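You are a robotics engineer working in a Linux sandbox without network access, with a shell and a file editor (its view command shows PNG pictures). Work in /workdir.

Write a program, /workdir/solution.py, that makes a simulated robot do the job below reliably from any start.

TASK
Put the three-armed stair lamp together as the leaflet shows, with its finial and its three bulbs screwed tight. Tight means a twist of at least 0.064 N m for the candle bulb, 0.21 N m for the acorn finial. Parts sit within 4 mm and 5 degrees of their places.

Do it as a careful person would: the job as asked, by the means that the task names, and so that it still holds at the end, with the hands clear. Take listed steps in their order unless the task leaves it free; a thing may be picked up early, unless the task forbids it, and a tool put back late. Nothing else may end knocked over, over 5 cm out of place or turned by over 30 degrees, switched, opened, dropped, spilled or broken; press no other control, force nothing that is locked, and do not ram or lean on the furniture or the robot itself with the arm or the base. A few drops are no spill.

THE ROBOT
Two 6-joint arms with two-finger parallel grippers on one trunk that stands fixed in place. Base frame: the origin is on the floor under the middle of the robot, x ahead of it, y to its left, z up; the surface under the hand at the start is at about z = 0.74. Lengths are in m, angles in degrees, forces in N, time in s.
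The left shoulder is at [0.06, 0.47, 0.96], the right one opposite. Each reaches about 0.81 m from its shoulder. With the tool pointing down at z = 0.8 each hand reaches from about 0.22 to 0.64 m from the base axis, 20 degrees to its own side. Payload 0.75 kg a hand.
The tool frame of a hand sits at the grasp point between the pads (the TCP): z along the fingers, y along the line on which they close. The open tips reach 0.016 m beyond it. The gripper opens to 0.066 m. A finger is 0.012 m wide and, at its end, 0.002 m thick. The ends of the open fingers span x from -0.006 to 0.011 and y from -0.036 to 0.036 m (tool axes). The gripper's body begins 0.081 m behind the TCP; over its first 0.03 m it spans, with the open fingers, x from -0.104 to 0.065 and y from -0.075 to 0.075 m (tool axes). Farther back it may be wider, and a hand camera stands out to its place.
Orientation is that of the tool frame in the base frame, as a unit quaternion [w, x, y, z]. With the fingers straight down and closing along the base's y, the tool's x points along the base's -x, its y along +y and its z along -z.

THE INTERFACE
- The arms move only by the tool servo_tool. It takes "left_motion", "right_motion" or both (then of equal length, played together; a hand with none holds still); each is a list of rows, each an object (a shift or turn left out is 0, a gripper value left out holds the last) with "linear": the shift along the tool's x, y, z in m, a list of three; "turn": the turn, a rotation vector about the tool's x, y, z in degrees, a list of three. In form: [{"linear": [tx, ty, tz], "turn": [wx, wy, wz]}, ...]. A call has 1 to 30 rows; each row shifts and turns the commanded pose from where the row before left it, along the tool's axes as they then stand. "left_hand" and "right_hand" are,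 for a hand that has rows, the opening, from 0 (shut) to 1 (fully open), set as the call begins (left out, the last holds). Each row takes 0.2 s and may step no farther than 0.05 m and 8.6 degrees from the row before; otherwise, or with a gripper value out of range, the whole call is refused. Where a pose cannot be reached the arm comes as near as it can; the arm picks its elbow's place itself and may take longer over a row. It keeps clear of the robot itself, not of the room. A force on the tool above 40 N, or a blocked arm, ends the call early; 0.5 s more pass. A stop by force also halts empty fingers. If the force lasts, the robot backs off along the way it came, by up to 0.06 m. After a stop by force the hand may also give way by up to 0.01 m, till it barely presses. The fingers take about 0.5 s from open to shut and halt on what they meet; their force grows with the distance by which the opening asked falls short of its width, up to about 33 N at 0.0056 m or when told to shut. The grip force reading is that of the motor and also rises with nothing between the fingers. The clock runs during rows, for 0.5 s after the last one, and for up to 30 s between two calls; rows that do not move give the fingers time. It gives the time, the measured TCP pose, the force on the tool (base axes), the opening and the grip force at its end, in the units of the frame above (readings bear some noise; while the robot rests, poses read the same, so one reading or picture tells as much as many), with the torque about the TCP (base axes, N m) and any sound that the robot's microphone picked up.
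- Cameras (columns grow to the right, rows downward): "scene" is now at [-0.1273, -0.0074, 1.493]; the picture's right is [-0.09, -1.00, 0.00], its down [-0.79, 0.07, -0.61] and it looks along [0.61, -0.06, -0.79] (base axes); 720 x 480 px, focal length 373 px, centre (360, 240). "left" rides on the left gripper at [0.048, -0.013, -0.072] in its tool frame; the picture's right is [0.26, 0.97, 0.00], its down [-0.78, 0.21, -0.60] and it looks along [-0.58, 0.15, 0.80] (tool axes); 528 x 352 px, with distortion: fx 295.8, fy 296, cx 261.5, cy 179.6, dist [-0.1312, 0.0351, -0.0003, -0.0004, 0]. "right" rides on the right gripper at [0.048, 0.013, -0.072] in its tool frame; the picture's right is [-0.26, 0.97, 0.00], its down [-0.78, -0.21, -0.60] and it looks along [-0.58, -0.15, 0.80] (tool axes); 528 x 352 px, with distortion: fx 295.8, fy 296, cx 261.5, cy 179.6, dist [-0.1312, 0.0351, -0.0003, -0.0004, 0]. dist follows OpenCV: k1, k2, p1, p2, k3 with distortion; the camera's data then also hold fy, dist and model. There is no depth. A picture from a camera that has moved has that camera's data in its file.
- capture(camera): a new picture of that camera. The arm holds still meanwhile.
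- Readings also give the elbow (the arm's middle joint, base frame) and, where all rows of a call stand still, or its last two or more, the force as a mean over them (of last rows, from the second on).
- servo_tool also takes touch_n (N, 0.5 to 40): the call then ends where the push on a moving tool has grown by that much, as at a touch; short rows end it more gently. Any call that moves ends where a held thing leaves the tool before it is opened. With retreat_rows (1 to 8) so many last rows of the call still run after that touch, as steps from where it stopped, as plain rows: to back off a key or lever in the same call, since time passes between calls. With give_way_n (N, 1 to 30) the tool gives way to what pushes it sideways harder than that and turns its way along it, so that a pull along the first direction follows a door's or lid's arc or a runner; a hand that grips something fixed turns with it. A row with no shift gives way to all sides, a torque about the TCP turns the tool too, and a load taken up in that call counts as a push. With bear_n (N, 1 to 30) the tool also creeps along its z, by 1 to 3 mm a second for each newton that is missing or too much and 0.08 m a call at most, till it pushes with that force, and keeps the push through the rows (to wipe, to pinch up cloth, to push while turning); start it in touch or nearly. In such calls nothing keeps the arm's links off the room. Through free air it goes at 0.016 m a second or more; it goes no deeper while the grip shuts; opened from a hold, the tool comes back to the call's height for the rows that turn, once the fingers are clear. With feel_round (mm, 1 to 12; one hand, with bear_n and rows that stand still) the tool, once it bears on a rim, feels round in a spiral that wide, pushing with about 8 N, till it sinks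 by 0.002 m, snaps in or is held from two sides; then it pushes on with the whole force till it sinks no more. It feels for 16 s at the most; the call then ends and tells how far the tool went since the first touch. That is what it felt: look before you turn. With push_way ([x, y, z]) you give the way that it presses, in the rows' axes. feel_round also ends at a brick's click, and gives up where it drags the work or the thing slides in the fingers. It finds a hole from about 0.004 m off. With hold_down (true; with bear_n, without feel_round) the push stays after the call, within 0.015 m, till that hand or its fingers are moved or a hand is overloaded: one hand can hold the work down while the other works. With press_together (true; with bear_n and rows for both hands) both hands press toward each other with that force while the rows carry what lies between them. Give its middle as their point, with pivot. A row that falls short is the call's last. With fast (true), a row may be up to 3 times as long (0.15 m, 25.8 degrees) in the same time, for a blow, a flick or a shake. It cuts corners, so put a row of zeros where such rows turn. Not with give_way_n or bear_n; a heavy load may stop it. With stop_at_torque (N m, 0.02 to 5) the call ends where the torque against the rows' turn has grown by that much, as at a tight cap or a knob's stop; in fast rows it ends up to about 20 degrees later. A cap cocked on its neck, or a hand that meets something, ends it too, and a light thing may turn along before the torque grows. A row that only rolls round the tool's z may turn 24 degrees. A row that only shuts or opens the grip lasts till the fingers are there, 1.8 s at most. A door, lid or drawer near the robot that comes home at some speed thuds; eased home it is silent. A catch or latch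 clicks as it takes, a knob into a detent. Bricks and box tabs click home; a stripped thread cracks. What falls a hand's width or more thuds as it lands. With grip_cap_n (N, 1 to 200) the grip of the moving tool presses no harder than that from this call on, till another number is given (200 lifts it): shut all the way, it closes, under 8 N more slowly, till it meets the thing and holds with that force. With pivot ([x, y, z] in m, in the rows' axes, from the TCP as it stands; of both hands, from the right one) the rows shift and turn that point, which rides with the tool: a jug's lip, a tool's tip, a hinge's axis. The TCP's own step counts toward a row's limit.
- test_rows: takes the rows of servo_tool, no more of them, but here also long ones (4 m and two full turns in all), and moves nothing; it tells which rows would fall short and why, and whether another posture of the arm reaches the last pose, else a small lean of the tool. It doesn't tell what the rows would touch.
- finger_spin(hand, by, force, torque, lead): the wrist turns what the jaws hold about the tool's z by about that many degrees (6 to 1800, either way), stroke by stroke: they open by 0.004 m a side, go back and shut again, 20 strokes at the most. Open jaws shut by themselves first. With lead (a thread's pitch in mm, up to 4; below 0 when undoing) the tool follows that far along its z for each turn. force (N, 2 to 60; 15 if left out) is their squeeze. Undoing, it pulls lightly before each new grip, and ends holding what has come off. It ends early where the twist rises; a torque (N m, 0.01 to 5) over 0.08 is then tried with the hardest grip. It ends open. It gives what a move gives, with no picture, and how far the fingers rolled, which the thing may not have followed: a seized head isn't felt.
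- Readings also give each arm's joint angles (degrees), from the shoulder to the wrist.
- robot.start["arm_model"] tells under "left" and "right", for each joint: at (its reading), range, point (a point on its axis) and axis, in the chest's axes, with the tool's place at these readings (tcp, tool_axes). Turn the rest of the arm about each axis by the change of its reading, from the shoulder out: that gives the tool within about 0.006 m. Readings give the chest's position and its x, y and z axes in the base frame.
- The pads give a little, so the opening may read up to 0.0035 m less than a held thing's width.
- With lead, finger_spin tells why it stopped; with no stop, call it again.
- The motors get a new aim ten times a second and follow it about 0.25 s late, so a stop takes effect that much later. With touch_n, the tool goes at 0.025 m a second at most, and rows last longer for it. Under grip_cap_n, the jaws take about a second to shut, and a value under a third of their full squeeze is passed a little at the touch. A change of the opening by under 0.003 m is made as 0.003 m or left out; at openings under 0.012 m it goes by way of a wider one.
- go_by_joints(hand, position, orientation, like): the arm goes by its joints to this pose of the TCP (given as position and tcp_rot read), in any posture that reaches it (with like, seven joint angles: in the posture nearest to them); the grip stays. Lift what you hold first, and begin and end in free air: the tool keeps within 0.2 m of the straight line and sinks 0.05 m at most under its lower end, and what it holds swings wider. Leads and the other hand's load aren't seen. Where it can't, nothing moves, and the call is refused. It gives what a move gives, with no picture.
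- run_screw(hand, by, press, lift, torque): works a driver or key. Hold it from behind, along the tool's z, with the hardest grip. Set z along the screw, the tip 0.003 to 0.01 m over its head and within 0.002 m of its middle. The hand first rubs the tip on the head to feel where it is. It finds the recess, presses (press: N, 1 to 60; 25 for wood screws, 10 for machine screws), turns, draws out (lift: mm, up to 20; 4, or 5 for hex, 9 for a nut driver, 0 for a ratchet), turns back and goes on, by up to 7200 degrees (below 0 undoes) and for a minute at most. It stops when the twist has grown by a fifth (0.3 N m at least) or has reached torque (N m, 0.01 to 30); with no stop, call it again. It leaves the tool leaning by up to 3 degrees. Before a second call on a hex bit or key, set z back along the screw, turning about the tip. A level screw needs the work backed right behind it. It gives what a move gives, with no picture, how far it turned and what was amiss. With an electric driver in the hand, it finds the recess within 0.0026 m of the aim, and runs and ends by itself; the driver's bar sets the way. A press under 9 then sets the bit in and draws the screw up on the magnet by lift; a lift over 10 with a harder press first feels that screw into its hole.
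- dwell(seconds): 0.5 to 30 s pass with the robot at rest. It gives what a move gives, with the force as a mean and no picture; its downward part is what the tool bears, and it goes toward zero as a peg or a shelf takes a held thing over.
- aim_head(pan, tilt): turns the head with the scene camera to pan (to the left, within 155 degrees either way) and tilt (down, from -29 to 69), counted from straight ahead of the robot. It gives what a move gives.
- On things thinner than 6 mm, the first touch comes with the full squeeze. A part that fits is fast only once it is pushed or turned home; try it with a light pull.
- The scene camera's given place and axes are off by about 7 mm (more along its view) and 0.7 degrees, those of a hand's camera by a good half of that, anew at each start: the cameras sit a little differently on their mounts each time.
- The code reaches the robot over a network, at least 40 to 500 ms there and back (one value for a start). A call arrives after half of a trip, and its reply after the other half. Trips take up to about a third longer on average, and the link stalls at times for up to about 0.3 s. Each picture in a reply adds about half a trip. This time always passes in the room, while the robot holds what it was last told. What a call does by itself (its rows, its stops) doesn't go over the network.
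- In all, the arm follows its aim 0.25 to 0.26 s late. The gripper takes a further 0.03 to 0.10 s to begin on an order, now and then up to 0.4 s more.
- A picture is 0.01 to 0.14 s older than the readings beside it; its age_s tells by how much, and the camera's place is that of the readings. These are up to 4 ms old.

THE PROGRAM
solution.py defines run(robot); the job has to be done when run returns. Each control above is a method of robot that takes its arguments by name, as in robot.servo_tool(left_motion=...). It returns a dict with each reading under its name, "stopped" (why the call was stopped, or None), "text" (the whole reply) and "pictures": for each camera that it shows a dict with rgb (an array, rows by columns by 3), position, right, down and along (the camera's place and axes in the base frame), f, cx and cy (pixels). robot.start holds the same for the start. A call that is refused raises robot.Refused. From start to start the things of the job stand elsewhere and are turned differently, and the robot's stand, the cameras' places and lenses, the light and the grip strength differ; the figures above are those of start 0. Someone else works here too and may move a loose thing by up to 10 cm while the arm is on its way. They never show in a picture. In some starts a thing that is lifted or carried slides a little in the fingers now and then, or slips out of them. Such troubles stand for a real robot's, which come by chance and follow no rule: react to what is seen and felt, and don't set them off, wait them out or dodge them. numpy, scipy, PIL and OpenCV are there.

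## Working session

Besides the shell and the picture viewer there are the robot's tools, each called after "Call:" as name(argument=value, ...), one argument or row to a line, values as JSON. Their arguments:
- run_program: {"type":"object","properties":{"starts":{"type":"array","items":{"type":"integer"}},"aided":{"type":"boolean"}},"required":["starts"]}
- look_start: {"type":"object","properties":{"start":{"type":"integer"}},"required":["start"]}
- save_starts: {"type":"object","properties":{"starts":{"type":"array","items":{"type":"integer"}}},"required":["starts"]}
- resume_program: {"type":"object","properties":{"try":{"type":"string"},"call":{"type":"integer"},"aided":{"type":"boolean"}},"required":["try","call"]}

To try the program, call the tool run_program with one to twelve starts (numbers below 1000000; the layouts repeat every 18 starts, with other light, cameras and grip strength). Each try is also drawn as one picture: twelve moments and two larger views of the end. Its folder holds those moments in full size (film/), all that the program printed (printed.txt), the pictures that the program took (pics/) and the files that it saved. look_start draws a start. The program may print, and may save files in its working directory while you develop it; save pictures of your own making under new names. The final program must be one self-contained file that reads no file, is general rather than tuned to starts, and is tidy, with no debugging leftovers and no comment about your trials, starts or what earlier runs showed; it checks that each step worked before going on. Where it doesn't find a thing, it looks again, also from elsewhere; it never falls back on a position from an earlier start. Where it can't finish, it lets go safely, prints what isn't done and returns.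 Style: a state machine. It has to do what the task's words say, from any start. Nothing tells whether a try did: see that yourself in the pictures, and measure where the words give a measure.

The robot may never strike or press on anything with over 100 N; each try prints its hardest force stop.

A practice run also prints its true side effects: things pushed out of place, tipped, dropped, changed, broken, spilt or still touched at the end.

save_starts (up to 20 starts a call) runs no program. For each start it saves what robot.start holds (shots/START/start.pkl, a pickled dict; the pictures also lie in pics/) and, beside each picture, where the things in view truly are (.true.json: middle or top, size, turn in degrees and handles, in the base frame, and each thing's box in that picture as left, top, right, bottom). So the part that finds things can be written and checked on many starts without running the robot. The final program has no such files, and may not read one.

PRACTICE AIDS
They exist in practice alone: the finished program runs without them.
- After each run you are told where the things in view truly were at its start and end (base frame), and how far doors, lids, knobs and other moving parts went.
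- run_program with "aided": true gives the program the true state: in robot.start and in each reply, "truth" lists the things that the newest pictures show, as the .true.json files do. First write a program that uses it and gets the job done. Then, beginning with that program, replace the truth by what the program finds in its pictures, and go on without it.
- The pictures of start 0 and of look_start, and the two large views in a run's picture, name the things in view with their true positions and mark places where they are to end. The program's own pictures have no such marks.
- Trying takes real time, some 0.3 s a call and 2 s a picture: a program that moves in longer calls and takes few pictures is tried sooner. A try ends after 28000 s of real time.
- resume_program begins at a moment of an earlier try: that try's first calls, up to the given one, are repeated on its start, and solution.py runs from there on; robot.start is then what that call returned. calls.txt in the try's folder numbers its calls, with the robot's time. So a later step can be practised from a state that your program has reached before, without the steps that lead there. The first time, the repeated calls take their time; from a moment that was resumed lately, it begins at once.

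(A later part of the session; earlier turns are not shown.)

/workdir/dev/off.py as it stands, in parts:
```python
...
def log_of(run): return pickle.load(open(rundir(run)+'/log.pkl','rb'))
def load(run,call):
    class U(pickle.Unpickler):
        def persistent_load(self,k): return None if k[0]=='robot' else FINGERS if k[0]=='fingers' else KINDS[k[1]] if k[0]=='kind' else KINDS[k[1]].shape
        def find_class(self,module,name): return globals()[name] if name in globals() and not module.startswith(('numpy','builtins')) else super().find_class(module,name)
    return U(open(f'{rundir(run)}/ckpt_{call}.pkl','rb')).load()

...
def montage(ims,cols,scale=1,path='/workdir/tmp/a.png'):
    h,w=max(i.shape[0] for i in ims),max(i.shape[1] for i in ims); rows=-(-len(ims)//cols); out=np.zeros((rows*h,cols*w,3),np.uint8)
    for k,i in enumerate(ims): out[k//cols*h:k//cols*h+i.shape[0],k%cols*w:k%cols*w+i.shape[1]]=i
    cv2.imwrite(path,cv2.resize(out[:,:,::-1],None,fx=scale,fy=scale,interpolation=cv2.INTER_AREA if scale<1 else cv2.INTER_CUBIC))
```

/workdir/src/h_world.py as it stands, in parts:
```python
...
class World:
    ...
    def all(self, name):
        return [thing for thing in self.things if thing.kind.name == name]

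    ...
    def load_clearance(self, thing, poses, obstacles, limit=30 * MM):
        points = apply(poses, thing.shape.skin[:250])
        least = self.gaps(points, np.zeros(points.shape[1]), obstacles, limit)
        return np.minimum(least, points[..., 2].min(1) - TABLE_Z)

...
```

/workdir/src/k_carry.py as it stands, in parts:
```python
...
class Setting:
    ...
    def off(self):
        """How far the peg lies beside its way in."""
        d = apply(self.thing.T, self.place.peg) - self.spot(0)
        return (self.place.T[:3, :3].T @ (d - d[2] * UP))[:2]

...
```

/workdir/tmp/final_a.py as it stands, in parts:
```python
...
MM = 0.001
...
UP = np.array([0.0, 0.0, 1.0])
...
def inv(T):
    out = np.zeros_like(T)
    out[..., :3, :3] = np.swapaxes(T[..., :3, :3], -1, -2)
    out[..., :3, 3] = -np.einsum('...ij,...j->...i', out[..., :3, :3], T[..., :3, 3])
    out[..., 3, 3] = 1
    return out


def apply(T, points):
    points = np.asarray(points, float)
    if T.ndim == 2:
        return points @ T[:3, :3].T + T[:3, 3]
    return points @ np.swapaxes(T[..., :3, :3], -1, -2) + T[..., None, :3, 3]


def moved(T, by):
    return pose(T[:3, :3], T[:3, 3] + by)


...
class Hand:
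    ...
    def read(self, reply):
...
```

View /workdir/tmp/a.png

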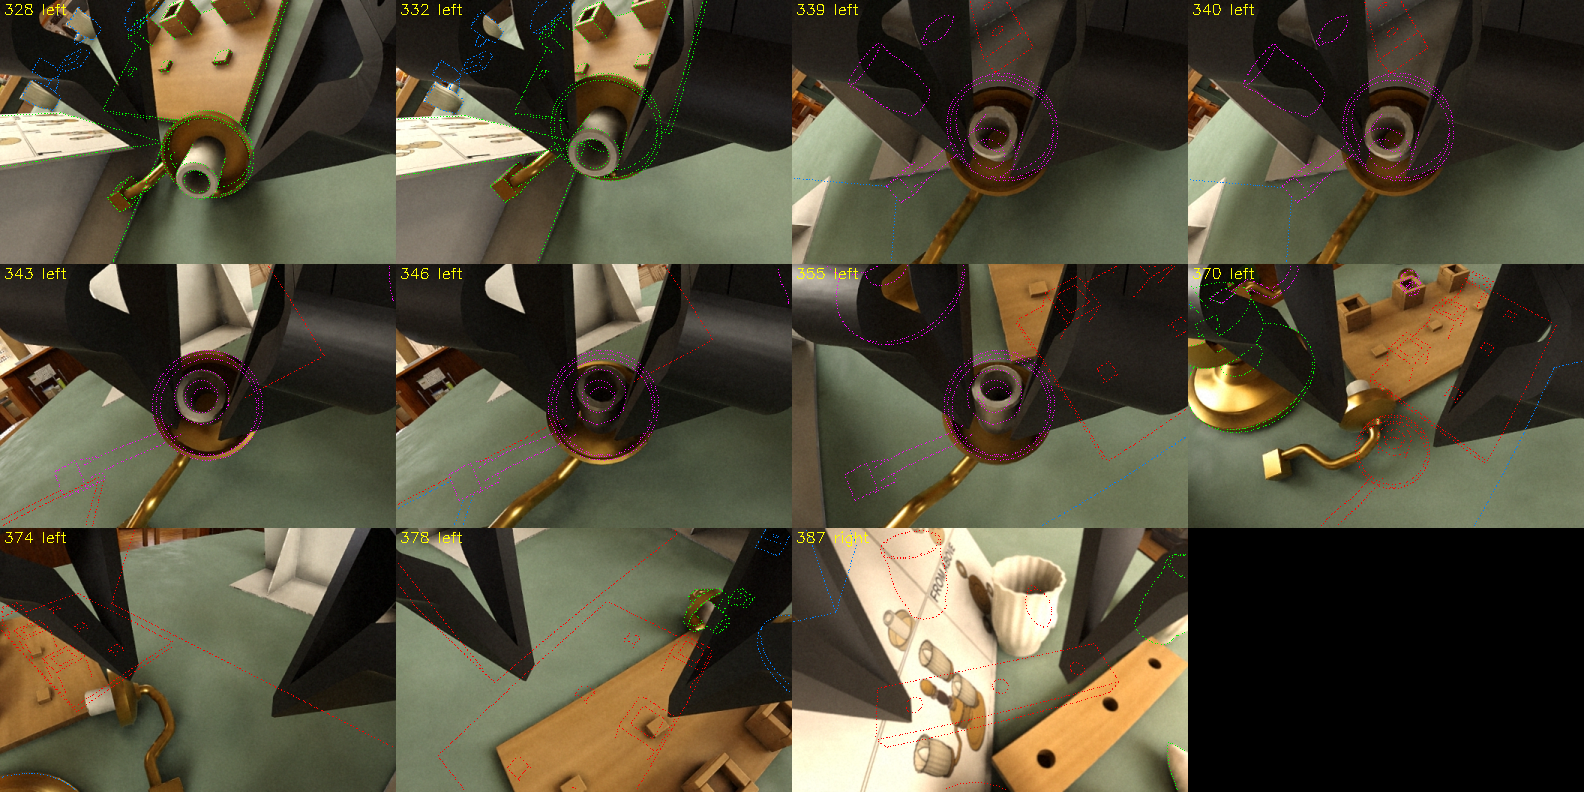

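```bash
cd /workdir && ls runs/041_start168/film | tr '\n' ' '; ls runs/041_start168/ckpt* | sed 's/.*ckpt_//' | sort -n | tr '\n' ' ' | cut -c1-900; python3 - <<'EOF'
exec(open('/workdir/dev/off.py').read())
L=log_of('041_start168')
last={}
for k,c in enumerate(L['calls'],1):
    if isinstance(c[2],str) or not 300<k<400: continue
    for t in c[2].get('truth',[]):
        if t['name'] in('leaflet','arm holder','bulb holder'):
            v=(np.round(t.get('middle'),3).tolist(),t.get('turn',t.get('turned')))
            if last.get(t['name'])!=v: print(k,t['name'],v); last[t['name']]=v
EOF
```

```text
00_0s.png 01_56s.png 02_107s.png 03_142s.png 04_197s.png 05_267s.png 06_396s.png 07_505s.png 08_591s.png 09_649s.png 10_713s.png 11_760s.png 50.pkl 80.pkl 108.pkl 138.pkl 167.pkl 191.pkl 227.pkl 244.pkl 271.pkl 304.pkl 320.pkl Traceback (most recent call last):
  File "<stdin>", line 8, in <module>
    return _wrapfunc(a, 'round', decimals=decimals, out=out)
    return _wrapit(obj, method, *args, **kwds)
    result = getattr(arr, method)(*args, **kwds)
TypeError: unsupported operand type(s) for *: 'NoneType' and 'float'
```

```bash
cd /workdir && rm -f tmp/a.png; python3 - <<'EOF'
exec(open('/workdir/dev/off.py').read())
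L=log_of('041_start168')
t=next(c[2]['truth'] for c in L['calls'][300:] if not isinstance(c[2],str) and c[2].get('truth'))
print(t[0])
last={}
for k,c in enumerate(L['calls'],1):
    if isinstance(c[2],str) or not 300<k<400: continue
    for t in c[2].get('truth',[]):
        if t['name'] in('leaflet','arm holder','bulb holder'):
            v=[t[a] for a in t if a not in('name','box','boxes','size')][:2]
            if last.get(t['name'])!=str(v): print(k,t['name'],str(v)[:100]); last[t['name']]=str(v)
ims=[cv2.imread('/workdir/runs/041_start168/film/'+f)[:,:,::-1] for f in('06_396s.png','07_505s.png','08_591s.png')]
print(ims[0].shape); montage(ims,3,600/ims[0].shape[1])
EOF
```

```text
{'name': 'lamp foot', 'centre': [0.334, 0.096, 0.834], 'size': [0.14, 0.14, 0.188], 'yaw': -105.0, 'tilt': 0, 'foot_top_z': [0.74, 0.928]}
301 arm holder [[0.506, 0.295, 0.757], -89.0]
301 bulb holder [[0.44, -0.25, 0.75], -90.0]
301 leaflet [[0.693, 0.131, 0.873], -89.0]
333 arm holder [[0.505, 0.295, 0.757], -88.0]
333 leaflet [[0.682, 0.132, 0.873], -86.0]
334 arm holder [[0.44, 0.285, 0.757], -107.0]
334 leaflet [[0.611, -0.039, 0.873], -63.0]
336 leaflet [[0.585, -0.066, 0.873], -55.0]
338 leaflet [[0.435, -0.142, 0.873], -17.0]
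338 bulb holder [[0.402, -0.33, 0.75], -70.0]
340 leaflet [[0.434, -0.142, 0.873], -17.0]
341 leaflet [[0.433, -0.142, 0.873], -17.0]
341 bulb holder [[0.402, -0.331, 0.75], -70.0]
371 leaflet [[0.911, 0.03, 0.873], 90.0]
372 leaflet [[0.433, -0.142, 0.873], -17.0]
379 leaflet [[0.911, 0.03, 0.873], 90.0]
380 leaflet [[0.433, -0.142, 0.873], -17.0]
381 leaflet [[0.911, 0.03, 0.873], 90.0]
381 leaflet [[0.433, -0.142, 0.873], -17.0]
388 leaflet [[0.48, -0.104, 0.873], -11.0]
390 leaflet [[0.5, -0.089, 0.873], -6.0]
391 leaflet [[0.911, 0.03, 0.873], 90.0]
392 leaflet [[0.5, -0.089, 0.873], -6.0]
392 leaflet [[0.911, 0.03, 0.873], 90.0]
393 leaflet [[0.5, -0.089, 0.873], -6.0]
393 leaflet [[0.911, 0.03, 0.873], 90.0]
394 leaflet [[0.5, -0.089, 0.873], -6.0]
(400, 640, 3)
```

```bash
cd /workdir && python3 - <<'EOF'
exec(open('/workdir/dev/off.py').read())
job=load('041_start168',320); w=job.world
arm=w.things[8]; leaf=w.all('leaflet')[0]
print('arm in leaflet frame: socket top, cup, bend, block')
for p in ([0,0,0],[0,0,-35],[-30,0,-59],[-60,0,-35],[-88,0,-40]):
    print(p, apply(inv(leaf.T)@arm.T,np.array(p)*MM)/MM)
print([round(w.load_clearance(arm,moved(arm.T,z*MM*UP)[None],[(leaf.shape,leaf.T)])[0]/MM,1) for z in (0,10,20,40,70,100,140)])
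import collections
for d in sorted(glob.glob('/workdir/runs/04[01]_*')):
    run=d.split('/')[-1]; L=log_of(run)
    r=[(k,c[2][:40]) for k,c in enumerate(L['calls'],1) if isinstance(c[2],str)]
    if r: print(run,r)
EOF
```

```text
arm in leaflet frame: socket top, cup, bend, block
[0, 0, 0] [ 21.22 296.83  36.55]
[0, 0, -35] [ -0.56 278.6   16.1 ]
[-30, 0, -59] [  3.69 243.04   2.19]
[-60, 0, -35] [ 37.82 232.48  16.33]
[-88, 0, -40] [ 52.61 208.35  13.52]
[np.float64(-13.5), np.float64(-15.8), np.float64(-15.8), np.float64(-13.6), np.float64(-7.7), np.float64(0.3), np.float64(18.9)]
040_start156 [(792, 'it found no way there; nothing moved'), (795, 'it found no way there; nothing moved')]
040_start157 [(1024, 'it found no way there; nothing moved')]
040_start158 [(1028, 'it found no way there; nothing moved'), (1069, 'it found no way there; nothing moved')]
040_start159 [(162, 'it found no way there; nothing moved')]
040_start161 [(974, 'it found no way there; nothing moved'), (977, 'it found no way there; nothing moved')]
040_start163 [(94, 'it found no way there; nothing moved'), (97, 'it found no way there; nothing moved')]
040_start164 [(955, 'it found no way there; nothing moved'), (1011, 'it found no way there; nothing moved'), (1014, 'it found no way there; nothing moved')]
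040_start166 [(809, 'it found no way there; nothing moved'), (900, 'it found no way there; nothing moved')]
040_start211 [(1036, 'it found no way there; nothing moved')]
041_start167 [(266, 'it found no way there; nothing moved'), (624, 'it found no way there; nothing moved'), (841, 'it found no way there; nothing moved'), (844, 'it found no way there; nothing moved'), (950, 'it found no way there; nothing moved')]
041_start168 [(335, 'it found no way there; nothing moved')]
041_start169 [(930, 'it found no way there; nothing moved'), (933, 'it found no way there; nothing moved')]
041_start171 [(865, 'it found no way there; nothing moved'), (868, 'it found no way there; nothing moved')]
041_start173 [(320, 'it found no way there; nothing moved'), (589, 'it found no way there; nothing moved'), (592, 'it found no way there; nothing moved')]
041_start174 [(759, 'it found no way there; nothing moved'), (843, 'it found no way there; nothing moved'), (846, 'it found no way there; nothing moved'), (882, 'it found no way there; nothing moved')]
041_start175 [(390, 'it found no way there; nothing moved'), (393, 'it found no way there; nothing moved'), (396, 'it found no way there; nothing moved')]
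041_start176 [(855, 'it found no way there; nothing moved'), (895, 'it found no way there; nothing moved')]
041_start177 [(163, 'it found no way there; nothing moved'), (197, 'it found no way there; nothing moved'), (333, 'it found no way there; nothing moved'), (988, 'it found no way there; nothing moved'), (991, 'it found no way there; nothing moved')]
041_start178 [(850, 'it found no way there; nothing moved')]
```

View /workdir/tmp/a.png

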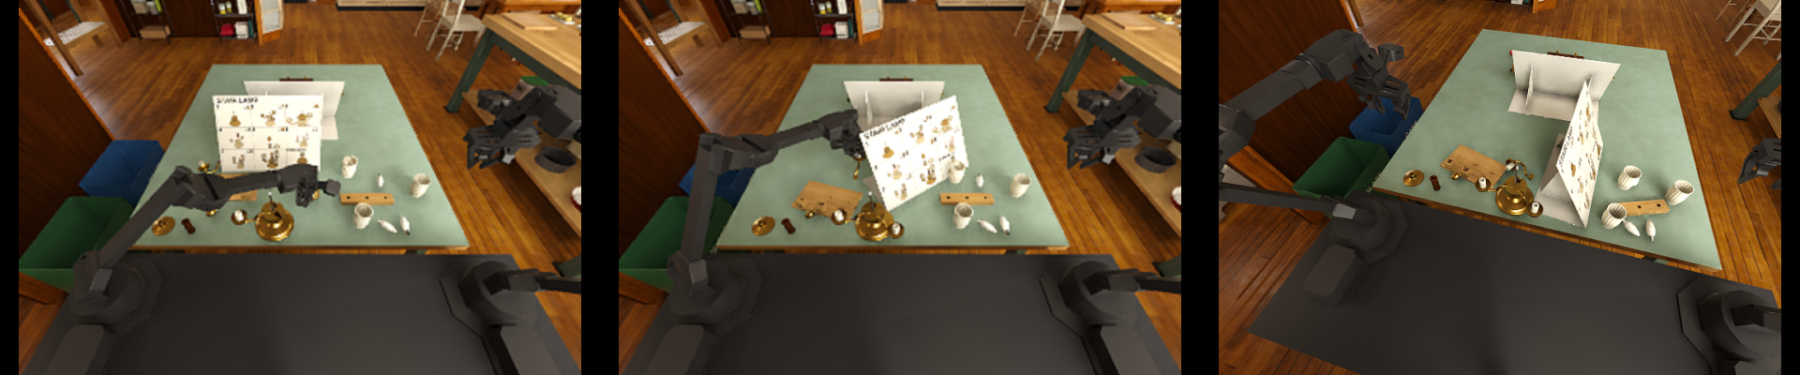

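```bash
cd /workdir && cat build.sh && wc -l src/*.py && cat src/k_carry.py
```

```text
#!/bin/bash
# build.sh [main.py]: development build; without argument the final program (dev-only lines dropped)
cd /workdir
if [ -n "$1" ]; then cat src/*.py dev/rec.py dev/aid.py "$@" > solution.py; else cat src/*.py | grep -vE '^\s*(say|note_fit|self\.say)\(' > solution.py; fi
python3 -m py_compile solution.py && rm -rf __pycache__
   170 src/a_math.py
    64 src/b_arm.py
   237 src/c_solid.py
   179 src/d_parts.py
   305 src/e_view.py
   176 src/f_belief.py
   280 src/g_hand.py
   355 src/h_world.py
   148 src/i_find.py
   342 src/j_plan.py
   572 src/k_carry.py
   311 src/l_job.py
  3139 total


# ---------------------------------------------------------------- handling one thing

class Grasp:
    """One hand's hold on one thing, from the approach to the release."""

    def __init__(self, world, thing, source, row):
        self.world, self.thing, self.kind, self.hand = world, thing, thing.kind, source.hand
        self.source, self.q = source.place, source.q[row]
        self.row, self.width, self.point = row, thing.kind.width[row], thing.kind.points[row]
        self.opening, self.held, self.rescues, self.over, self.view = thing.kind.opening[row], 0.0, 0, True, None
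        balls = gripper_balls(self.opening)
        over_table = (apply(source.tools[row], balls[:, :3])[:, 2] - balls[:, 3]).min() - TABLE_Z
        self.relation = inv(thing.T) @ moved(source.tools[row], max(3 * MM - over_table, 0) * UP)
        say('take', self.kind.name, world.things.index(thing), self.hand.name, 'pitch', self.kind.pitch[row] / DEG, 'yaw', self.kind.yaw[row] / DEG, 'cost', source.cost[row], self.q / DEG)

    def tool(self, back=0.0):
        return self.thing.T @ backed(self.relation, back)

    def drawn_back(self, tool, distance):
        return tool @ inv(self.relation) @ backed(self.relation, distance)

    def see(self, *more):
        self.view = self.world.look(self.hand, [*more, self.thing])
        return self.view.outcome.get(self.thing)

    def approach(self):
        world, hand, thing = self.world, self.hand, self.thing
        world.park(world.other(hand))
        hand.set_opening(self.opening)
        world.travel(hand, hand.posture_near(self.tool(STANDOFF), self.q))
        for back, pace in ((26 * MM, 20 * MM), (0, 6 * MM)):
            seen = self.see()
            if back and thing.may_lie_otherwise and Search(world, self.view, [thing]).revise(thing):
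                raise Trouble(f'the {self.kind.name} lies otherwise than it seemed')
            if seen is False or (seen is None and back and not self.view.outcome.get(thing.parent)):
                thing.checked = False
                raise Trouble(f'the {self.kind.name} is not where it was')
            self.over = False
            hand.glide(self.tool(back), pace)
        hand.settle(self.tool(), within=1 * MM, tries=3)
        say('settled', untwist(inv(self.tool()) @ hand.T) / ([DEG] * 3 + [MM] * 3))

    def shut(self):
        self.hand.set_opening(0, self.kind.squeeze)
        self.held = self.hand.opening
        say('grip', self.hand.opening / MM, self.width / MM)
        if not -5.5 * MM < self.hand.opening - self.width < 2 * MM:
            self.thing.checked = False
            raise Trouble(f'the fingers did not close on the {self.kind.name} as they should')

    def close(self):
        """Takes hold of the thing, which the fingers bring into their middle, and a block square to their pads."""
        hand, thing = self.hand, self.thing
        thing.pass_to(hand)
        try:
            self.shut()
        except Trouble:
            thing.pass_to(self.source.parent)
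            raise
        hand.load = thing
        thing.grip, thing.seat, thing.done, thing.turns = self.point, None, False, 0
        point, across = apply(thing.T, self.point), hand.T[:3, 1]
        frame = pose(hand.T[:3, :3], point)
        thing.loosen((2, 0.7, 2), (0.3, 2, 0.3), frame)
        flats = thing.T[:3, 1] * np.sign(thing.T[:3, 1] @ across)
        square = turned(thing.T, swing(flats, across), point) if thing.held_firmly else thing.T
        centred = moved(square, -apply(inv(hand.T), point)[1] * across)
        thing.pull(centred, 0.03 if thing.held_firmly else 1e3, (1e3, 0.2, 1e3), frame, hand)

    def watch(self, pivot, *more):
        """Measures the thing in the hand, where it may have turned by about this many degrees."""
        thing = self.thing
        if thing.held_firmly:
            thing.loosen(0, 0.1 * pivot * UP, thing.T)
        else:
            frame = pose(self.hand.T[:3, :3], apply(thing.T, self.point))
            thing.loosen(pivot * np.array([0.3, 1, 0.3]), 0.1 * pivot, frame)
        if not (self.see(*more) or (thing.held_firmly and self.holds()) or self.see(*more) or self.regain()):
            raise Trouble(f'the {self.kind.name} does not show in the fingers as it should')

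    def regain(self):
        """Seeks the thing where it may have turned and slid down in the fingers; tells whether it is found."""
        world, hand, thing = self.world, self.hand, self.thing
        grip, across = apply(thing.T, self.point), hand.T[:3, 1]
        doubt = (4, 7, 4), (5, 0.5, 5), pose(hand.T[:3, :3], grip)
        fits = [best_fit(self.view, thing.shape, moved(turned(thing.T, pivot * DEG * across, grip), -slid * MM * UP),
                         thing.covariance(*doubt), [], self.kind.is_round, world.rng)
                for pivot in range(-45, 46, 15) for slid in (0, 12, 24)]
        fit = max((fit for fit in fits if fit and fit.edges > 40), key=lambda fit: fit.support, default=None)
        say('regain', fit and (fit.support, untwist(inv(thing.T) @ fit.T) / ([DEG] * 3 + [MM] * 3)))
        if fit is None or fit.support < 0.4 or not self.holds():
            return False
        thing.put(inv(hand.T) @ fit.guess, hand)
        thing.loosen(*doubt)
        world.learn(self.view, thing, fit)
        self.point = thing.grip = self.point + (apply(inv(thing.T), grip) - self.point) * UP
        return True

    def lift(self):
        self.hand.glide(moved(self.hand.T, self.source.clear_height * UP), 8 * MM, free=False)
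        self.hand.learn_sag()
        self.watch(1)
        say('in hand', untwist(self.relation @ self.thing.local) / ([DEG] * 3 + [MM] * 3), 'sag', self.hand.sag / DEG)

    def drag(self, place):
        """Slides the thing over the table to a place; the growing lag of the arm supplies the force."""
        hand, thing = self.hand, self.thing
        sag, height = hand.sag, hand.T[2, 3]
        for _ in range(16):
            way = (place.T[:3, 3] - thing.T[:3, 3]) * (1, 1, 0)
            say('drag', way / MM, heading(thing.T[:3, 0]) / DEG, force(hand))
            if norm(way) < 6 * MM:
                break
            goal = moved(hand.T, unit(way) * min(norm(way), 35 * MM) + (height + 1 * MM - hand.T[2, 3]) * UP)
            hand.glide(goal, 5 * MM, free=False)
            hand.learn_sag()
            thing.loosen(2, 1, shift(*hand.T[:3, 3]))
            self.see()
        hand.sag = sag

    def holds(self):
        return self.hand.opening > self.held - 4 * MM

    def rise(self):
        """Takes the held thing straight up until it is clear of all else, as far as the arm can."""
        hand, thing, room = self.hand, self.thing, -1
        for step in range(6):
            before, room = room, self.world.load_clearance(thing, thing.T[None], self.world.obstacles(but=[thing]))[0]
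            higher, clear = moved(hand.T, 20 * MM * UP), room > 15 * MM or 4 * MM < room < before + 2 * MM
            if (clear and step >= 2 * hand.has_bumped) or not within_limits(hand.posture_near(higher, hand.q), True):
                break
            hand.glide(higher, 5 * MM, free=False)
        hand.learn_sag()

    def give_up(self, parent=None):
        """From now on the thing does not go with the hand."""
        thing = self.thing
        thing.pass_to(parent)
        self.hand.load = thing.grip = None
        thing.checked = False
        thing.loosen(1.5, 1.5, thing.level_frame)
        if thing.kind.name == 'foot':
            level = shift(*thing.T[:2, 3], TABLE_Z) @ rz(heading(thing.T[:3, 0]))
            thing.pull(level, (0.1, 0.1, 1e3), (1e3, 1e3, 0.1), shift(*thing.T[:3, 3]))

    def withdraw(self):
        """Opens the fingers and backs away along them."""
        self.hand.set_opening(self.opening)
        self.over = True
        self.hand.glide(self.drawn_back(self.hand.T, STANDOFF), 10 * MM)

    def release(self, parent=None):
        thing = self.thing
        self.hand.relax()
        self.hand.set_opening(self.width + 3 * MM)
        self.give_up(parent)
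        self.withdraw()
        thing.checked = bool(self.see())
        find_seat(self.world, thing)
        say('released', thing.checked, thing.seat and (inv(thing.seat.T) @ thing.T)[:3, 3] / MM, lean(thing.T) / DEG, truth_near(thing))

    def abandon(self):
        """Lowers the thing until it meets what is below it, and lets go."""
        hand, thing = self.hand, self.thing
        for _ in range(30):
            room = self.world.load_clearance(thing, thing.T[None], self.world.obstacles(but=[thing]))[0]
            if room < 1.5 * MM or not self.holds():
                break
            hand.glide(moved(hand.frames(hand.rest)[-1], -room * UP), 5 * MM, free=False)
        self.release()


class Fastening(Grasp):
    """Work on a part that stands this high in its seat, with the grasp that has the lowest price."""

    def __init__(self, world, thing, height, price):
        self.seat, self.height = thing.seat, height
        place = Place(self.seat.local @ shift(z=height), self.seat.parent)
        options = [Access(world, hand, thing, place, world.obstacles(but=[thing])) for hand in world.hands]
        access = min(options, key=lambda option: price(option).min())
        row = np.argmin(price(access))
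        if np.isinf(price(access)[row]):
            raise Trouble(f'no hand reaches the {thing.kind.name} in its seat')
        super().__init__(world, thing, access, row)
        self.facing = access.tools[row]


class Pushing(Fastening):
    """The shut fingertips on the block of a lamp arm that stands part way in its pocket."""

    BLOCK_TOP = np.array([-88.5, 0, -29.9]) * MM
    DROOP = shift(1.4 * MM, 0, -1.6 * MM) @ ry(2 * DEG)

    def __init__(self, world, thing):
        pitch = thing.kind.pitch
        near_rod = np.maximum(np.where(pitch > 0, 20, 30) - np.abs(pitch) / DEG, 0) / 5
        super().__init__(world, thing, HALF_IN + 3 * MM,
                         lambda access: np.where(on_block(thing.kind.grasps), access.cost + near_rod ** 2, np.inf))
        self.opening, self.height = 0.0, max(self.seat.error(thing)[2], HALF_IN) + 6 * MM
        self.tip = np.array([7 if pitch[self.row] > 0 else -0.5, 0, 16]) * MM

    def top(self, height):
        return apply(self.seat.T, self.BLOCK_TOP + height * UP)

    def tool(self, back=0.0):
        return pose(self.facing[:3, :3], self.top(self.height + back)) @ shift(*-self.tip)

    def fasten(self):
        for goal in (self.height - 12 * MM, -4 * MM, -10 * MM):
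            self.hand.slide_to(self.tip, self.top(goal), 2.5 * MM, False)
        rest = (apply(self.hand.T, self.tip) - self.top(0))[2]
        say('pushed', (apply(self.hand.T, self.tip) - self.top(0)) / MM, force(self.hand), truth_near(self.thing))
        self.hand.slide_to(self.tip, self.top(25 * MM), 8 * MM, False)
        self.thing.checked = False
        if abs(rest) > (4.5 + 0.5 * self.thing.troubles) * MM:
            self.thing.loosen(2, (2, 2, 6), self.thing.level_frame)
            raise Trouble('the arm does not go home in its pocket')
        self.thing.take_seat(self.DROOP)
        self.withdraw()


class Screwing(Fastening):
    """A hold from straight above on a part that stands on its thread."""

    DEPTH, SWING, FACET, STIFF = 6 * MM, 143 * DEG, 30 * DEG, 0.1

    def __init__(self, world, thing):
        def price(access):
            wound = np.nan_to_num(access.hand.side * access.q[:, 5] - self.SWING) / (60 * DEG)
            return np.where(thing.kind.pitch == 0, strain(access.q, True) + wound ** 2, np.inf)

        super().__init__(world, thing, self.thread_left(thing), price)

    @staticmethod
    def thread_left(thing):
        return max(thing.kind.thread - thing.turns * thing.kind.lead * MM, 0)

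    def tool(self, back=0.0):
        grip = apply(self.seat.T, (self.thread_left(self.thing) + self.point[2]) * UP)
        upright = rz(heading(self.facing[:3, 1]) - np.pi / 2) @ TOOL_DOWN
        return self.drawn_back(moved(upright, grip + self.DEPTH * UP), back)

    def drawn_back(self, tool, distance):
        """An arm that is stretched out can only rise if it leans the hand toward its shoulder."""
        higher, outward = moved(tool, distance * UP), unit((tool[:3, 3] - shoulder(self.hand.side)) * (1 - UP))
        slant = np.clip(55 * DEG - self.q[2], 0, 24 * DEG) / 2 * distance / STANDOFF
        return turned(higher, slant * np.cross(outward, UP), higher[:3, 3])

    def regrip(self, roll):
        """Sets the open hand anew, with the wrist rolled this far clockwise from its middle, and shuts it."""
        hand = self.hand
        hand.roll(hand.unrolled + roll)
        self.facing = hand.T
        self.see(self.seat.parent)
        hand.settle(self.tool(), within=1 * MM, tries=3)
        say('start', (inv(self.tool()) @ hand.T)[:3, 3] / MM, self.seat.error(self.thing) / MM, hand.q / DEG)
        self.shut()

    def wind(self, way):
        """Turns the part in (1) or out (-1) by a whole swing of the wrist; tells whether it met a stop."""
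        hand, thing, end, stopped = self.hand, self.thing, way * self.SWING, False
        self.regrip(-end)
        try:
            hand.roll(2 * end, (end / np.pi * self.kind.lead + 0.7) * MM, 8.2 * DEG, stop_at_torque=self.STIFF)
        except Trouble:
            if not self.holds():
                raise
            stopped = True
        thing.turns = max(thing.turns + (end - hand.unrolled) / (2 * np.pi), 0)
        say('stroke', thing.turns, stopped, hand.twist, self.held / MM, hand.opening / MM, truth_near(thing))
        hand.set_opening(self.opening)
        thing.take_seat(shift(z=self.thread_left(thing)))
        return stopped

    def tighten(self, roll, twist):
        """Turns the part on in small steps until the wrist bears this twist; tells whether it came to that.

        A stop by torque would not do: the wrist overshoots it and then turns the part back.
        """
        hand, twists = self.hand, [0.0]
        self.regrip(roll)
        while np.mean(twists[-2:]) < twist and len(twists) <= 16:
            hand.roll(2 * DEG)
            twists.append(hand.twist)
        say('tighten', twist, np.array(twists), self.held / MM, hand.opening / MM, truth_near(self.thing))
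        hand.set_opening(self.opening)
        return np.mean(twists[-2:]) >= twist

    def is_down(self):
        """Whether the part has had its turns, or else is seen to be at the end of its thread."""
< truncated lines 312-313 >
...          return True
        self.thing.loosen(0, 4 * UP, self.thing.T)
        return self.see(self.seat.parent) and self.seat.error(self.thing)[2] < 1.5 * MM

    def fasten(self):
        """Turns until the part is down and tight. Where it binds on the way, it is turned back a stroke.

        The twist is read with the friction of wrist and thread in it, so some more is asked for. The pads bear
        most on a pair of the part's facets, so after a slip they are set at another angle.
        """
        thing, spare = self.thing, [0.1, 0.085, 0.07]
        for _ in range(20):
            if thing.spins_idly:
                break
            if not self.wind(1):
                continue
            rolls = self.FACET * (self.world.rng.random() + np.array([0, 0.5, 0.25, 0.75])) - self.SWING
            if not any(self.tighten(roll, self.kind.torque + spare[0]) for roll in rolls):
                del spare[0]
                if not spare:
                    raise Trouble(f'the {self.kind.name} slips in the fingers before it is tight')
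            elif self.is_down():
                thing.turns = self.kind.thread / (self.kind.lead * MM)
                thing.take_seat()
                return self.withdraw()
            else:
                self.wind(-1)
        raise Trouble(f'the {self.kind.name} does not take its thread')


class Rake:
    """Brings a thing that no grasp suits to where one does: it is pinched askew, or pushed, over the table."""

    NARROW, TIP = 16 * MM, np.array([3, 0, 16]) * MM
    STARTS = [(0, 0)] + [(lead * MM, aside) for lead in (12, 30) for aside in (0, -0.7, 0.7)]

    def __init__(self, world, thing):
        self.world, self.thing, self.obstacles = world, thing, world.obstacles(but=[thing])
        ways = rz(np.arange(12) * np.pi / 6)[:, :3, 0]
        options = [(cost + then + world.rng.uniform(0, min(thing.troubles, 4)), move, *rest)
                   for move in np.vstack([70 * MM * ways, 35 * MM * ways])
                   for then in [self.prospect(move)] if np.isfinite(then)
                   for hand in world.hands for lead, aside in self.STARTS
                   for cost, *rest in [self.stroke(hand, move, lead, aside)]]
        best = min(options, key=lambda option: option[0], default=[np.inf])
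        if not np.isfinite(best[0]):
            raise Trouble(f'there is no way to move the {thing.kind.name}')
        self.move, self.hand, self.q, self.path, self.opening = best[1:]

    def prospect(self, move):
        """The cost of taking the thing after it has moved so; infinite if there is no room for that move."""
        world, thing = self.world, self.thing
        track = np.array([moved(thing.T, part * move + 3 * MM * UP) for part in (0.3, 0.6, 1, 1.4)])
        nears_edge = world.on_table((thing.middle + 1.4 * move)[:2]) < min(0.06, world.on_table(thing.middle[:2]) - MM)
        if nears_edge or world.load_clearance(thing, track, self.obstacles).min() <= 0:
            return np.inf
        then = easiest(world, thing, Place(moved(thing.T, move)), self.obstacles + world.to_come)
        return min(then.cost[then.best], 20) + 0.1 / norm(move)

    def stroke(self, hand, move, lead, aside):
        """The best stroke that begins astride the thing, or so far behind it and so far toward one of its ends.

        Gives its cost, the hand, its first posture, its path and the opening.
        """
        thing, way, opening = self.thing, unit(move), self.NARROW if lead else FULL_OPENING
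        outline = apply(thing.T, thing.shape.skin) - thing.middle
        across = outline @ np.cross(UP, way)
        line = aside * (across * np.sign(aside)).max()
        behind = (outline[np.argsort(np.abs(across - line))[:len(outline) // 3]] @ way).min()
        edge = thing.middle + behind * way + line * np.cross(UP, way) if lead else apply(thing.T, thing.kind.points[0])
        edge[2] = TABLE_Z + 8 * MM
        start, end = edge - lead * way, edge + move
        facings = tool_facing(*np.mgrid[0:360:11.25, -67.5:68:7.5].reshape(2, -1) * DEG) @ shift(*-self.TIP)
        drawn = shift(z=20 * MM) @ facings @ shift(z=-25 * MM)
        paths = np.array([shift(*start) @ drawn, shift(*start) @ facings, shift(*end) @ facings,
                          shift(*end - min(lead, 15 * MM) * way) @ drawn])
        q = hand.postures(paths)
        cost = np.where(np.abs(q - q[0]).max((0, 3)) < 45 * DEG, strain(q, True).max(0), np.inf)
        q, cost = q[:, np.arange(len(facings)), np.argmin(cost, 1)], cost.min(1)
        cost += 4 * np.abs(facings[:, :3, 1] @ way) + 4 * (1 + facings[:, 2, 2]) + 4 * (lead > 0) + 6 * abs(aside)
        for stage in range(4):
            live = np.flatnonzero(np.isfinite(cost))
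            obstacles = self.obstacles + [(thing.shape, thing.T)] * (stage < 2)
            room = self.world.clearance(hand, q[stage, live], opening, obstacles, 8 * MM, others=False)
            cost[live] += np.where(room > 2 * MM, (8 * MM - room) / (3 * MM), np.inf)
        best = np.argmin(cost)
        return cost[best], hand, q[0, best], paths[:, best], opening

    def push(self):
        world, hand, thing = self.world, self.hand, self.thing
        _, start, end, away = self.path
        say('rake', thing.kind.name, hand.name, self.opening / MM, (end - start)[:3, 3] / MM, self.q / DEG)
        world.park(world.other(hand))
        hand.set_opening(self.opening)
        world.travel(hand, self.q)
        world.look(hand, [thing])
        hand.glide(start, 6 * MM)
        hand.settle(start, self.TIP, 1.5 * MM, 2)
        thing.checked = False
        thing.put(moved(thing.T, self.move))
        thing.loosen(10, 10, thing.level_frame)
        if self.opening > self.NARROW:
            hand.set_opening(0)
        hand.glide(end, 4 * MM, free=False)
        hand.set_opening(self.opening)
        hand.glide(away, 6 * MM, free=False)


class Setting:
    """Brings a held thing to the best of some places and sets it in. Heights count from where it is to end."""

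    def __init__(self, grasp, places):
        self.grasp, self.world, self.hand, self.thing = grasp, grasp.world, grasp.hand, grasp.thing
        held = inv(self.thing.local)[None]
        if self.thing.kind.is_round:
            held = rz(np.arange(YAWS) * 2 * np.pi / YAWS + np.pi / 2 - heading(held[0, :3, 1])) @ held
        obstacles = self.world.obstacles(but=[self.thing])
        options = [Access(self.world, self.hand, self.thing, place, obstacles, held, grasp.row) for place in places]
        access = min(options, key=lambda a: a.cost[a.best] + a.place.cost, default=None)
        if access is None or not access.open:
            raise Trouble(f'the {self.thing.kind.name} cannot be set down as it is held')
        self.place, self.q, self.tilt = access.place, access.q[access.best], np.zeros(3)
        self.end = self.thing.kind.thread * self.place.in_lamp
        self.spin = (inv(self.place.T) @ access.tools[access.best] @ self.thing.local)[:3, :3]
        say('put', self.thing.kind.name, 'on', self.place.parent and self.place.parent.kind.name, self.place.T[:3, 3] / MM, 'cost', access.cost[access.best], self.q / DEG)

    @property
    def peg(self):
        return apply(self.thing.local, self.place.peg)

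    def spot(self, height, aside=(0, 0)):
        return apply(self.place.T, self.place.peg + (*aside, 0)) + height * UP

    def tool(self, height, aside=(0, 0)):
        R = self.place.T[:3, :3] @ exp(self.tilt) @ self.spin
        return pose(R, self.spot(height, aside)) @ shift(*-self.place.peg) @ inv(self.thing.local)

    @property
    def off(self):
        """How far the peg lies beside its way in."""
        d = apply(self.thing.T, self.place.peg) - self.spot(0)
        return (self.place.T[:3, :3].T @ (d - d[2] * UP))[:2]

    @property
    def height(self):
        return (apply(self.thing.T, self.place.peg) - self.spot(0))[2]

    def watch(self, pivot):
        self.grasp.watch(pivot, *filter(None, [self.place.parent]))
        self.say('seen')

    def arrive(self):
        self.world.travel(self.hand, self.hand.posture_near(self.tool(self.place.clear_height), self.q))
        self.watch(1)
        parent, outcome = self.place.parent, self.grasp.view.outcome
        lamp_seen = any(seen and (thing.in_lamp or thing.kind.name == 'foot') for thing, seen in outcome.items())
        if parent and parent.misses and not (self.place.in_lamp and lamp_seen):
            parent.checked = False
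            raise Trouble(f'the {parent.kind.name} is not where it was')

    def hover(self, height, aside=(0, 0), within=0.8 * MM):
        """Comes down in short steps, each of which also mends the sideways error."""
        hand = self.hand
        q = hand.posture_near(self.tool(height - 6 * MM, aside), hand.q)
        obstacles = self.world.obstacles(but=[self.thing])
        if not within_limits(q, True) or self.world.clearance(hand, q[None], hand.opening, obstacles)[0] < -1 * MM:
            raise Trouble(f'no room to set the {self.thing.kind.name} in as it is held')
        if self.place.depth > height + 10 * MM:
            hand.settle(self.tool(self.place.depth + 8 * MM), self.peg, 2 * MM, 3)
            hand.slide_to(self.peg, self.spot(height + 10 * MM), 8 * MM)
        hand.settle(self.tool(height + 10 * MM, aside), self.peg, 3 * MM, 3)
        self.watch(0.5)
        hand.settle(self.tool(height + 8 * MM, aside), self.peg, 4 * MM, 2)
        for _ in range(7):
            if self.height < height + 1 * MM and norm(self.off - aside) < within:
                break
            hand.slide_to(self.peg, self.spot(max(height, self.height - 3 * MM), aside), free=False)
            if hand.effort > 1.8:
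                break
            hand.learn_sag()
        self.say('hover')

    def press(self, height, aside=(0, 0)):
        self.hand.slide_to(self.peg, self.spot(height, aside), 2.5 * MM, False)
        self.say('pressed')

    def rub(self, radius, push, sink=1.5 * MM, rock=0.0):
        """Takes the peg to and fro through its way in, in ever new directions, while it pushes and rocks."""
        height, poses, forces = self.height, [], []
        for k in range(1, 30):
            way, phase = np.array([np.cos(k * np.pi / 28), np.sin(k * np.pi / 28)]), min(k, 28) * np.pi / 4
            self.tilt = rock * np.sin(phase / 2) * np.array([0.4, 1, 0])
            poses.append(self.tool(height - sink * min(k / 20, 1), radius * np.sin(phase) * way))
            forces.append((*0.35 * push * np.cos(phase - np.pi / 8) * (k < 29) * way, -push))
        self.bear(poses, forces)

    def bear(self, poses, forces):
        """Goes through poses while the peg pushes with forces that are given along the place's axes."""
        self.hand.follow(poses, False, [self.hand.give(self.peg, self.place.T[:3, :3] @ force) for force in forces])
        self.say('borne')

    def draw_into_corner(self, sideways, down):
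        """Pushes the dipped corner toward both walls, then toward each in turn, so that it does not stick on one."""
        parts = np.linspace(0.25, 1, 4)
        self.bear([self.tool(self.height, (1 - part) * self.off) for part in parts],
                  [(-2 * part, 2 * part, -down) for part in parts])
        shares = np.tile([1, 1, 0.5, 0, 0, 0.5], 2)
        self.bear([self.tool(self.height, self.off)] * len(shares),
                  [(-sideways * share, sideways * (1 - share), -down) for share in shares])

    def straighten(self, dither):
        """Rights a block whose corner is in the pocket, pressing it into that corner and turning it to and fro."""
        first, height, aside, poses, forces = self.tilt, self.height, self.off, [], []
        for k in range(1, 19):
            self.tilt = max(1 - k / 12, 0) * first + dither * np.sin(k * np.pi / 3) * (k > 6) * UP
            poses.append(self.tool(height - np.interp(k, (0, 6, 18), (0, 1, 5)) * MM, aside))
            sideways = np.interp(k, (0, 12, 18), (3.5, 2.5, 0))
            forces.append((-sideways, sideways, -np.interp(k, (0, 18), (3.5, 6))))
        self.bear(poses, forces)

    def enter_corner_first(self, attempt):
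        """A square block finds its pocket tilted: one corner dips in and is drawn into the pocket's corner."""
        depth, inside = self.place.depth, np.array([3, -3]) * MM
        self.tilt = CORNER_FIRST * (1, 0.8)[attempt % 2]
        self.hover(depth + 3 * MM, inside, 1.5 * MM)
        self.press(depth - 3.5 * MM, inside)
        self.draw_into_corner(*((4.5, 6), (3.5, 6), (4.5, 8), (5.5, 6))[attempt])
        if norm(self.off) > 6 * MM:
            return False
        self.straighten(min(attempt, 1.5) * DEG)
        return self.height < depth - 4 * MM

    def enter_straight(self, attempt):
        """A round part is pressed on where it seems to belong, later a little beside that, and rubbed till it sinks."""
        gate = self.place.gate
        aside = self.world.rng.normal(0, min(attempt, 2) * 0.5 * MM, 2)
        self.hover(gate + 2 * MM, aside)
        self.press(gate - 4 * MM, aside)
        self.watch(2)
        if self.height > gate - min(3 * MM, (gate - self.end) / 2):
            self.rub((2.5 + 0.5 * attempt) * MM, 2.0)
            self.watch(2)
        return self.height < max(gate - 3 * MM, self.end + 3.4 * MM)

    def enter(self):
        if self.place.depth == 0:
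            self.hover(5 * MM, within=3 * MM)
            return
        for attempt in range(4):
            if (self.enter_corner_first if self.place.snug else self.enter_straight)(attempt):
                return
            self.hand.relax()
            self.hand.glide(moved(self.hand.T, 15 * MM * UP), 5 * MM, free=False)
            self.hand.learn_sag()
            self.place.parent.loosen(0.5 * UP, 1 - UP, self.place.parent.level_frame)
            self.watch(2)
        raise Trouble(f'the {self.thing.kind.name} does not find its way in')

    def lower(self):
        """Presses on lightly until the thing is down or goes no farther; a block only until it is half in."""
        if self.place.snug:
            self.press(HALF_IN - 3 * MM)
            self.rub(1 * MM, 2.0, max(self.height - HALF_IN + 2 * MM, 0), 1.5 * DEG)
            return self.watch(3)
        stuck = 0
        for _ in range(20):
            before = self.height
            step = 7 if before < 16 * MM or before > self.place.gate - 18 * MM else 14
            goal = max(before - step * MM, self.end - 3 * MM)
            self.press(goal)
            if self.height < self.end + 1 * MM:
                break
            if self.height > max(goal + 3 * MM, self.end + 2.5 * MM) and self.place.depth:
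                self.rub((1.5 + 0.5 * stuck) * MM, 2.0 + 0.5 * stuck, rock=min(stuck, 1.5) * DEG)
                self.watch(1)
            stuck = stuck + 1 if self.height > before - 1 * MM else 0
            if stuck >= (1 if self.height < 2.5 * MM or self.thing.kind.torque else 4):
                break
        self.watch(1)
```

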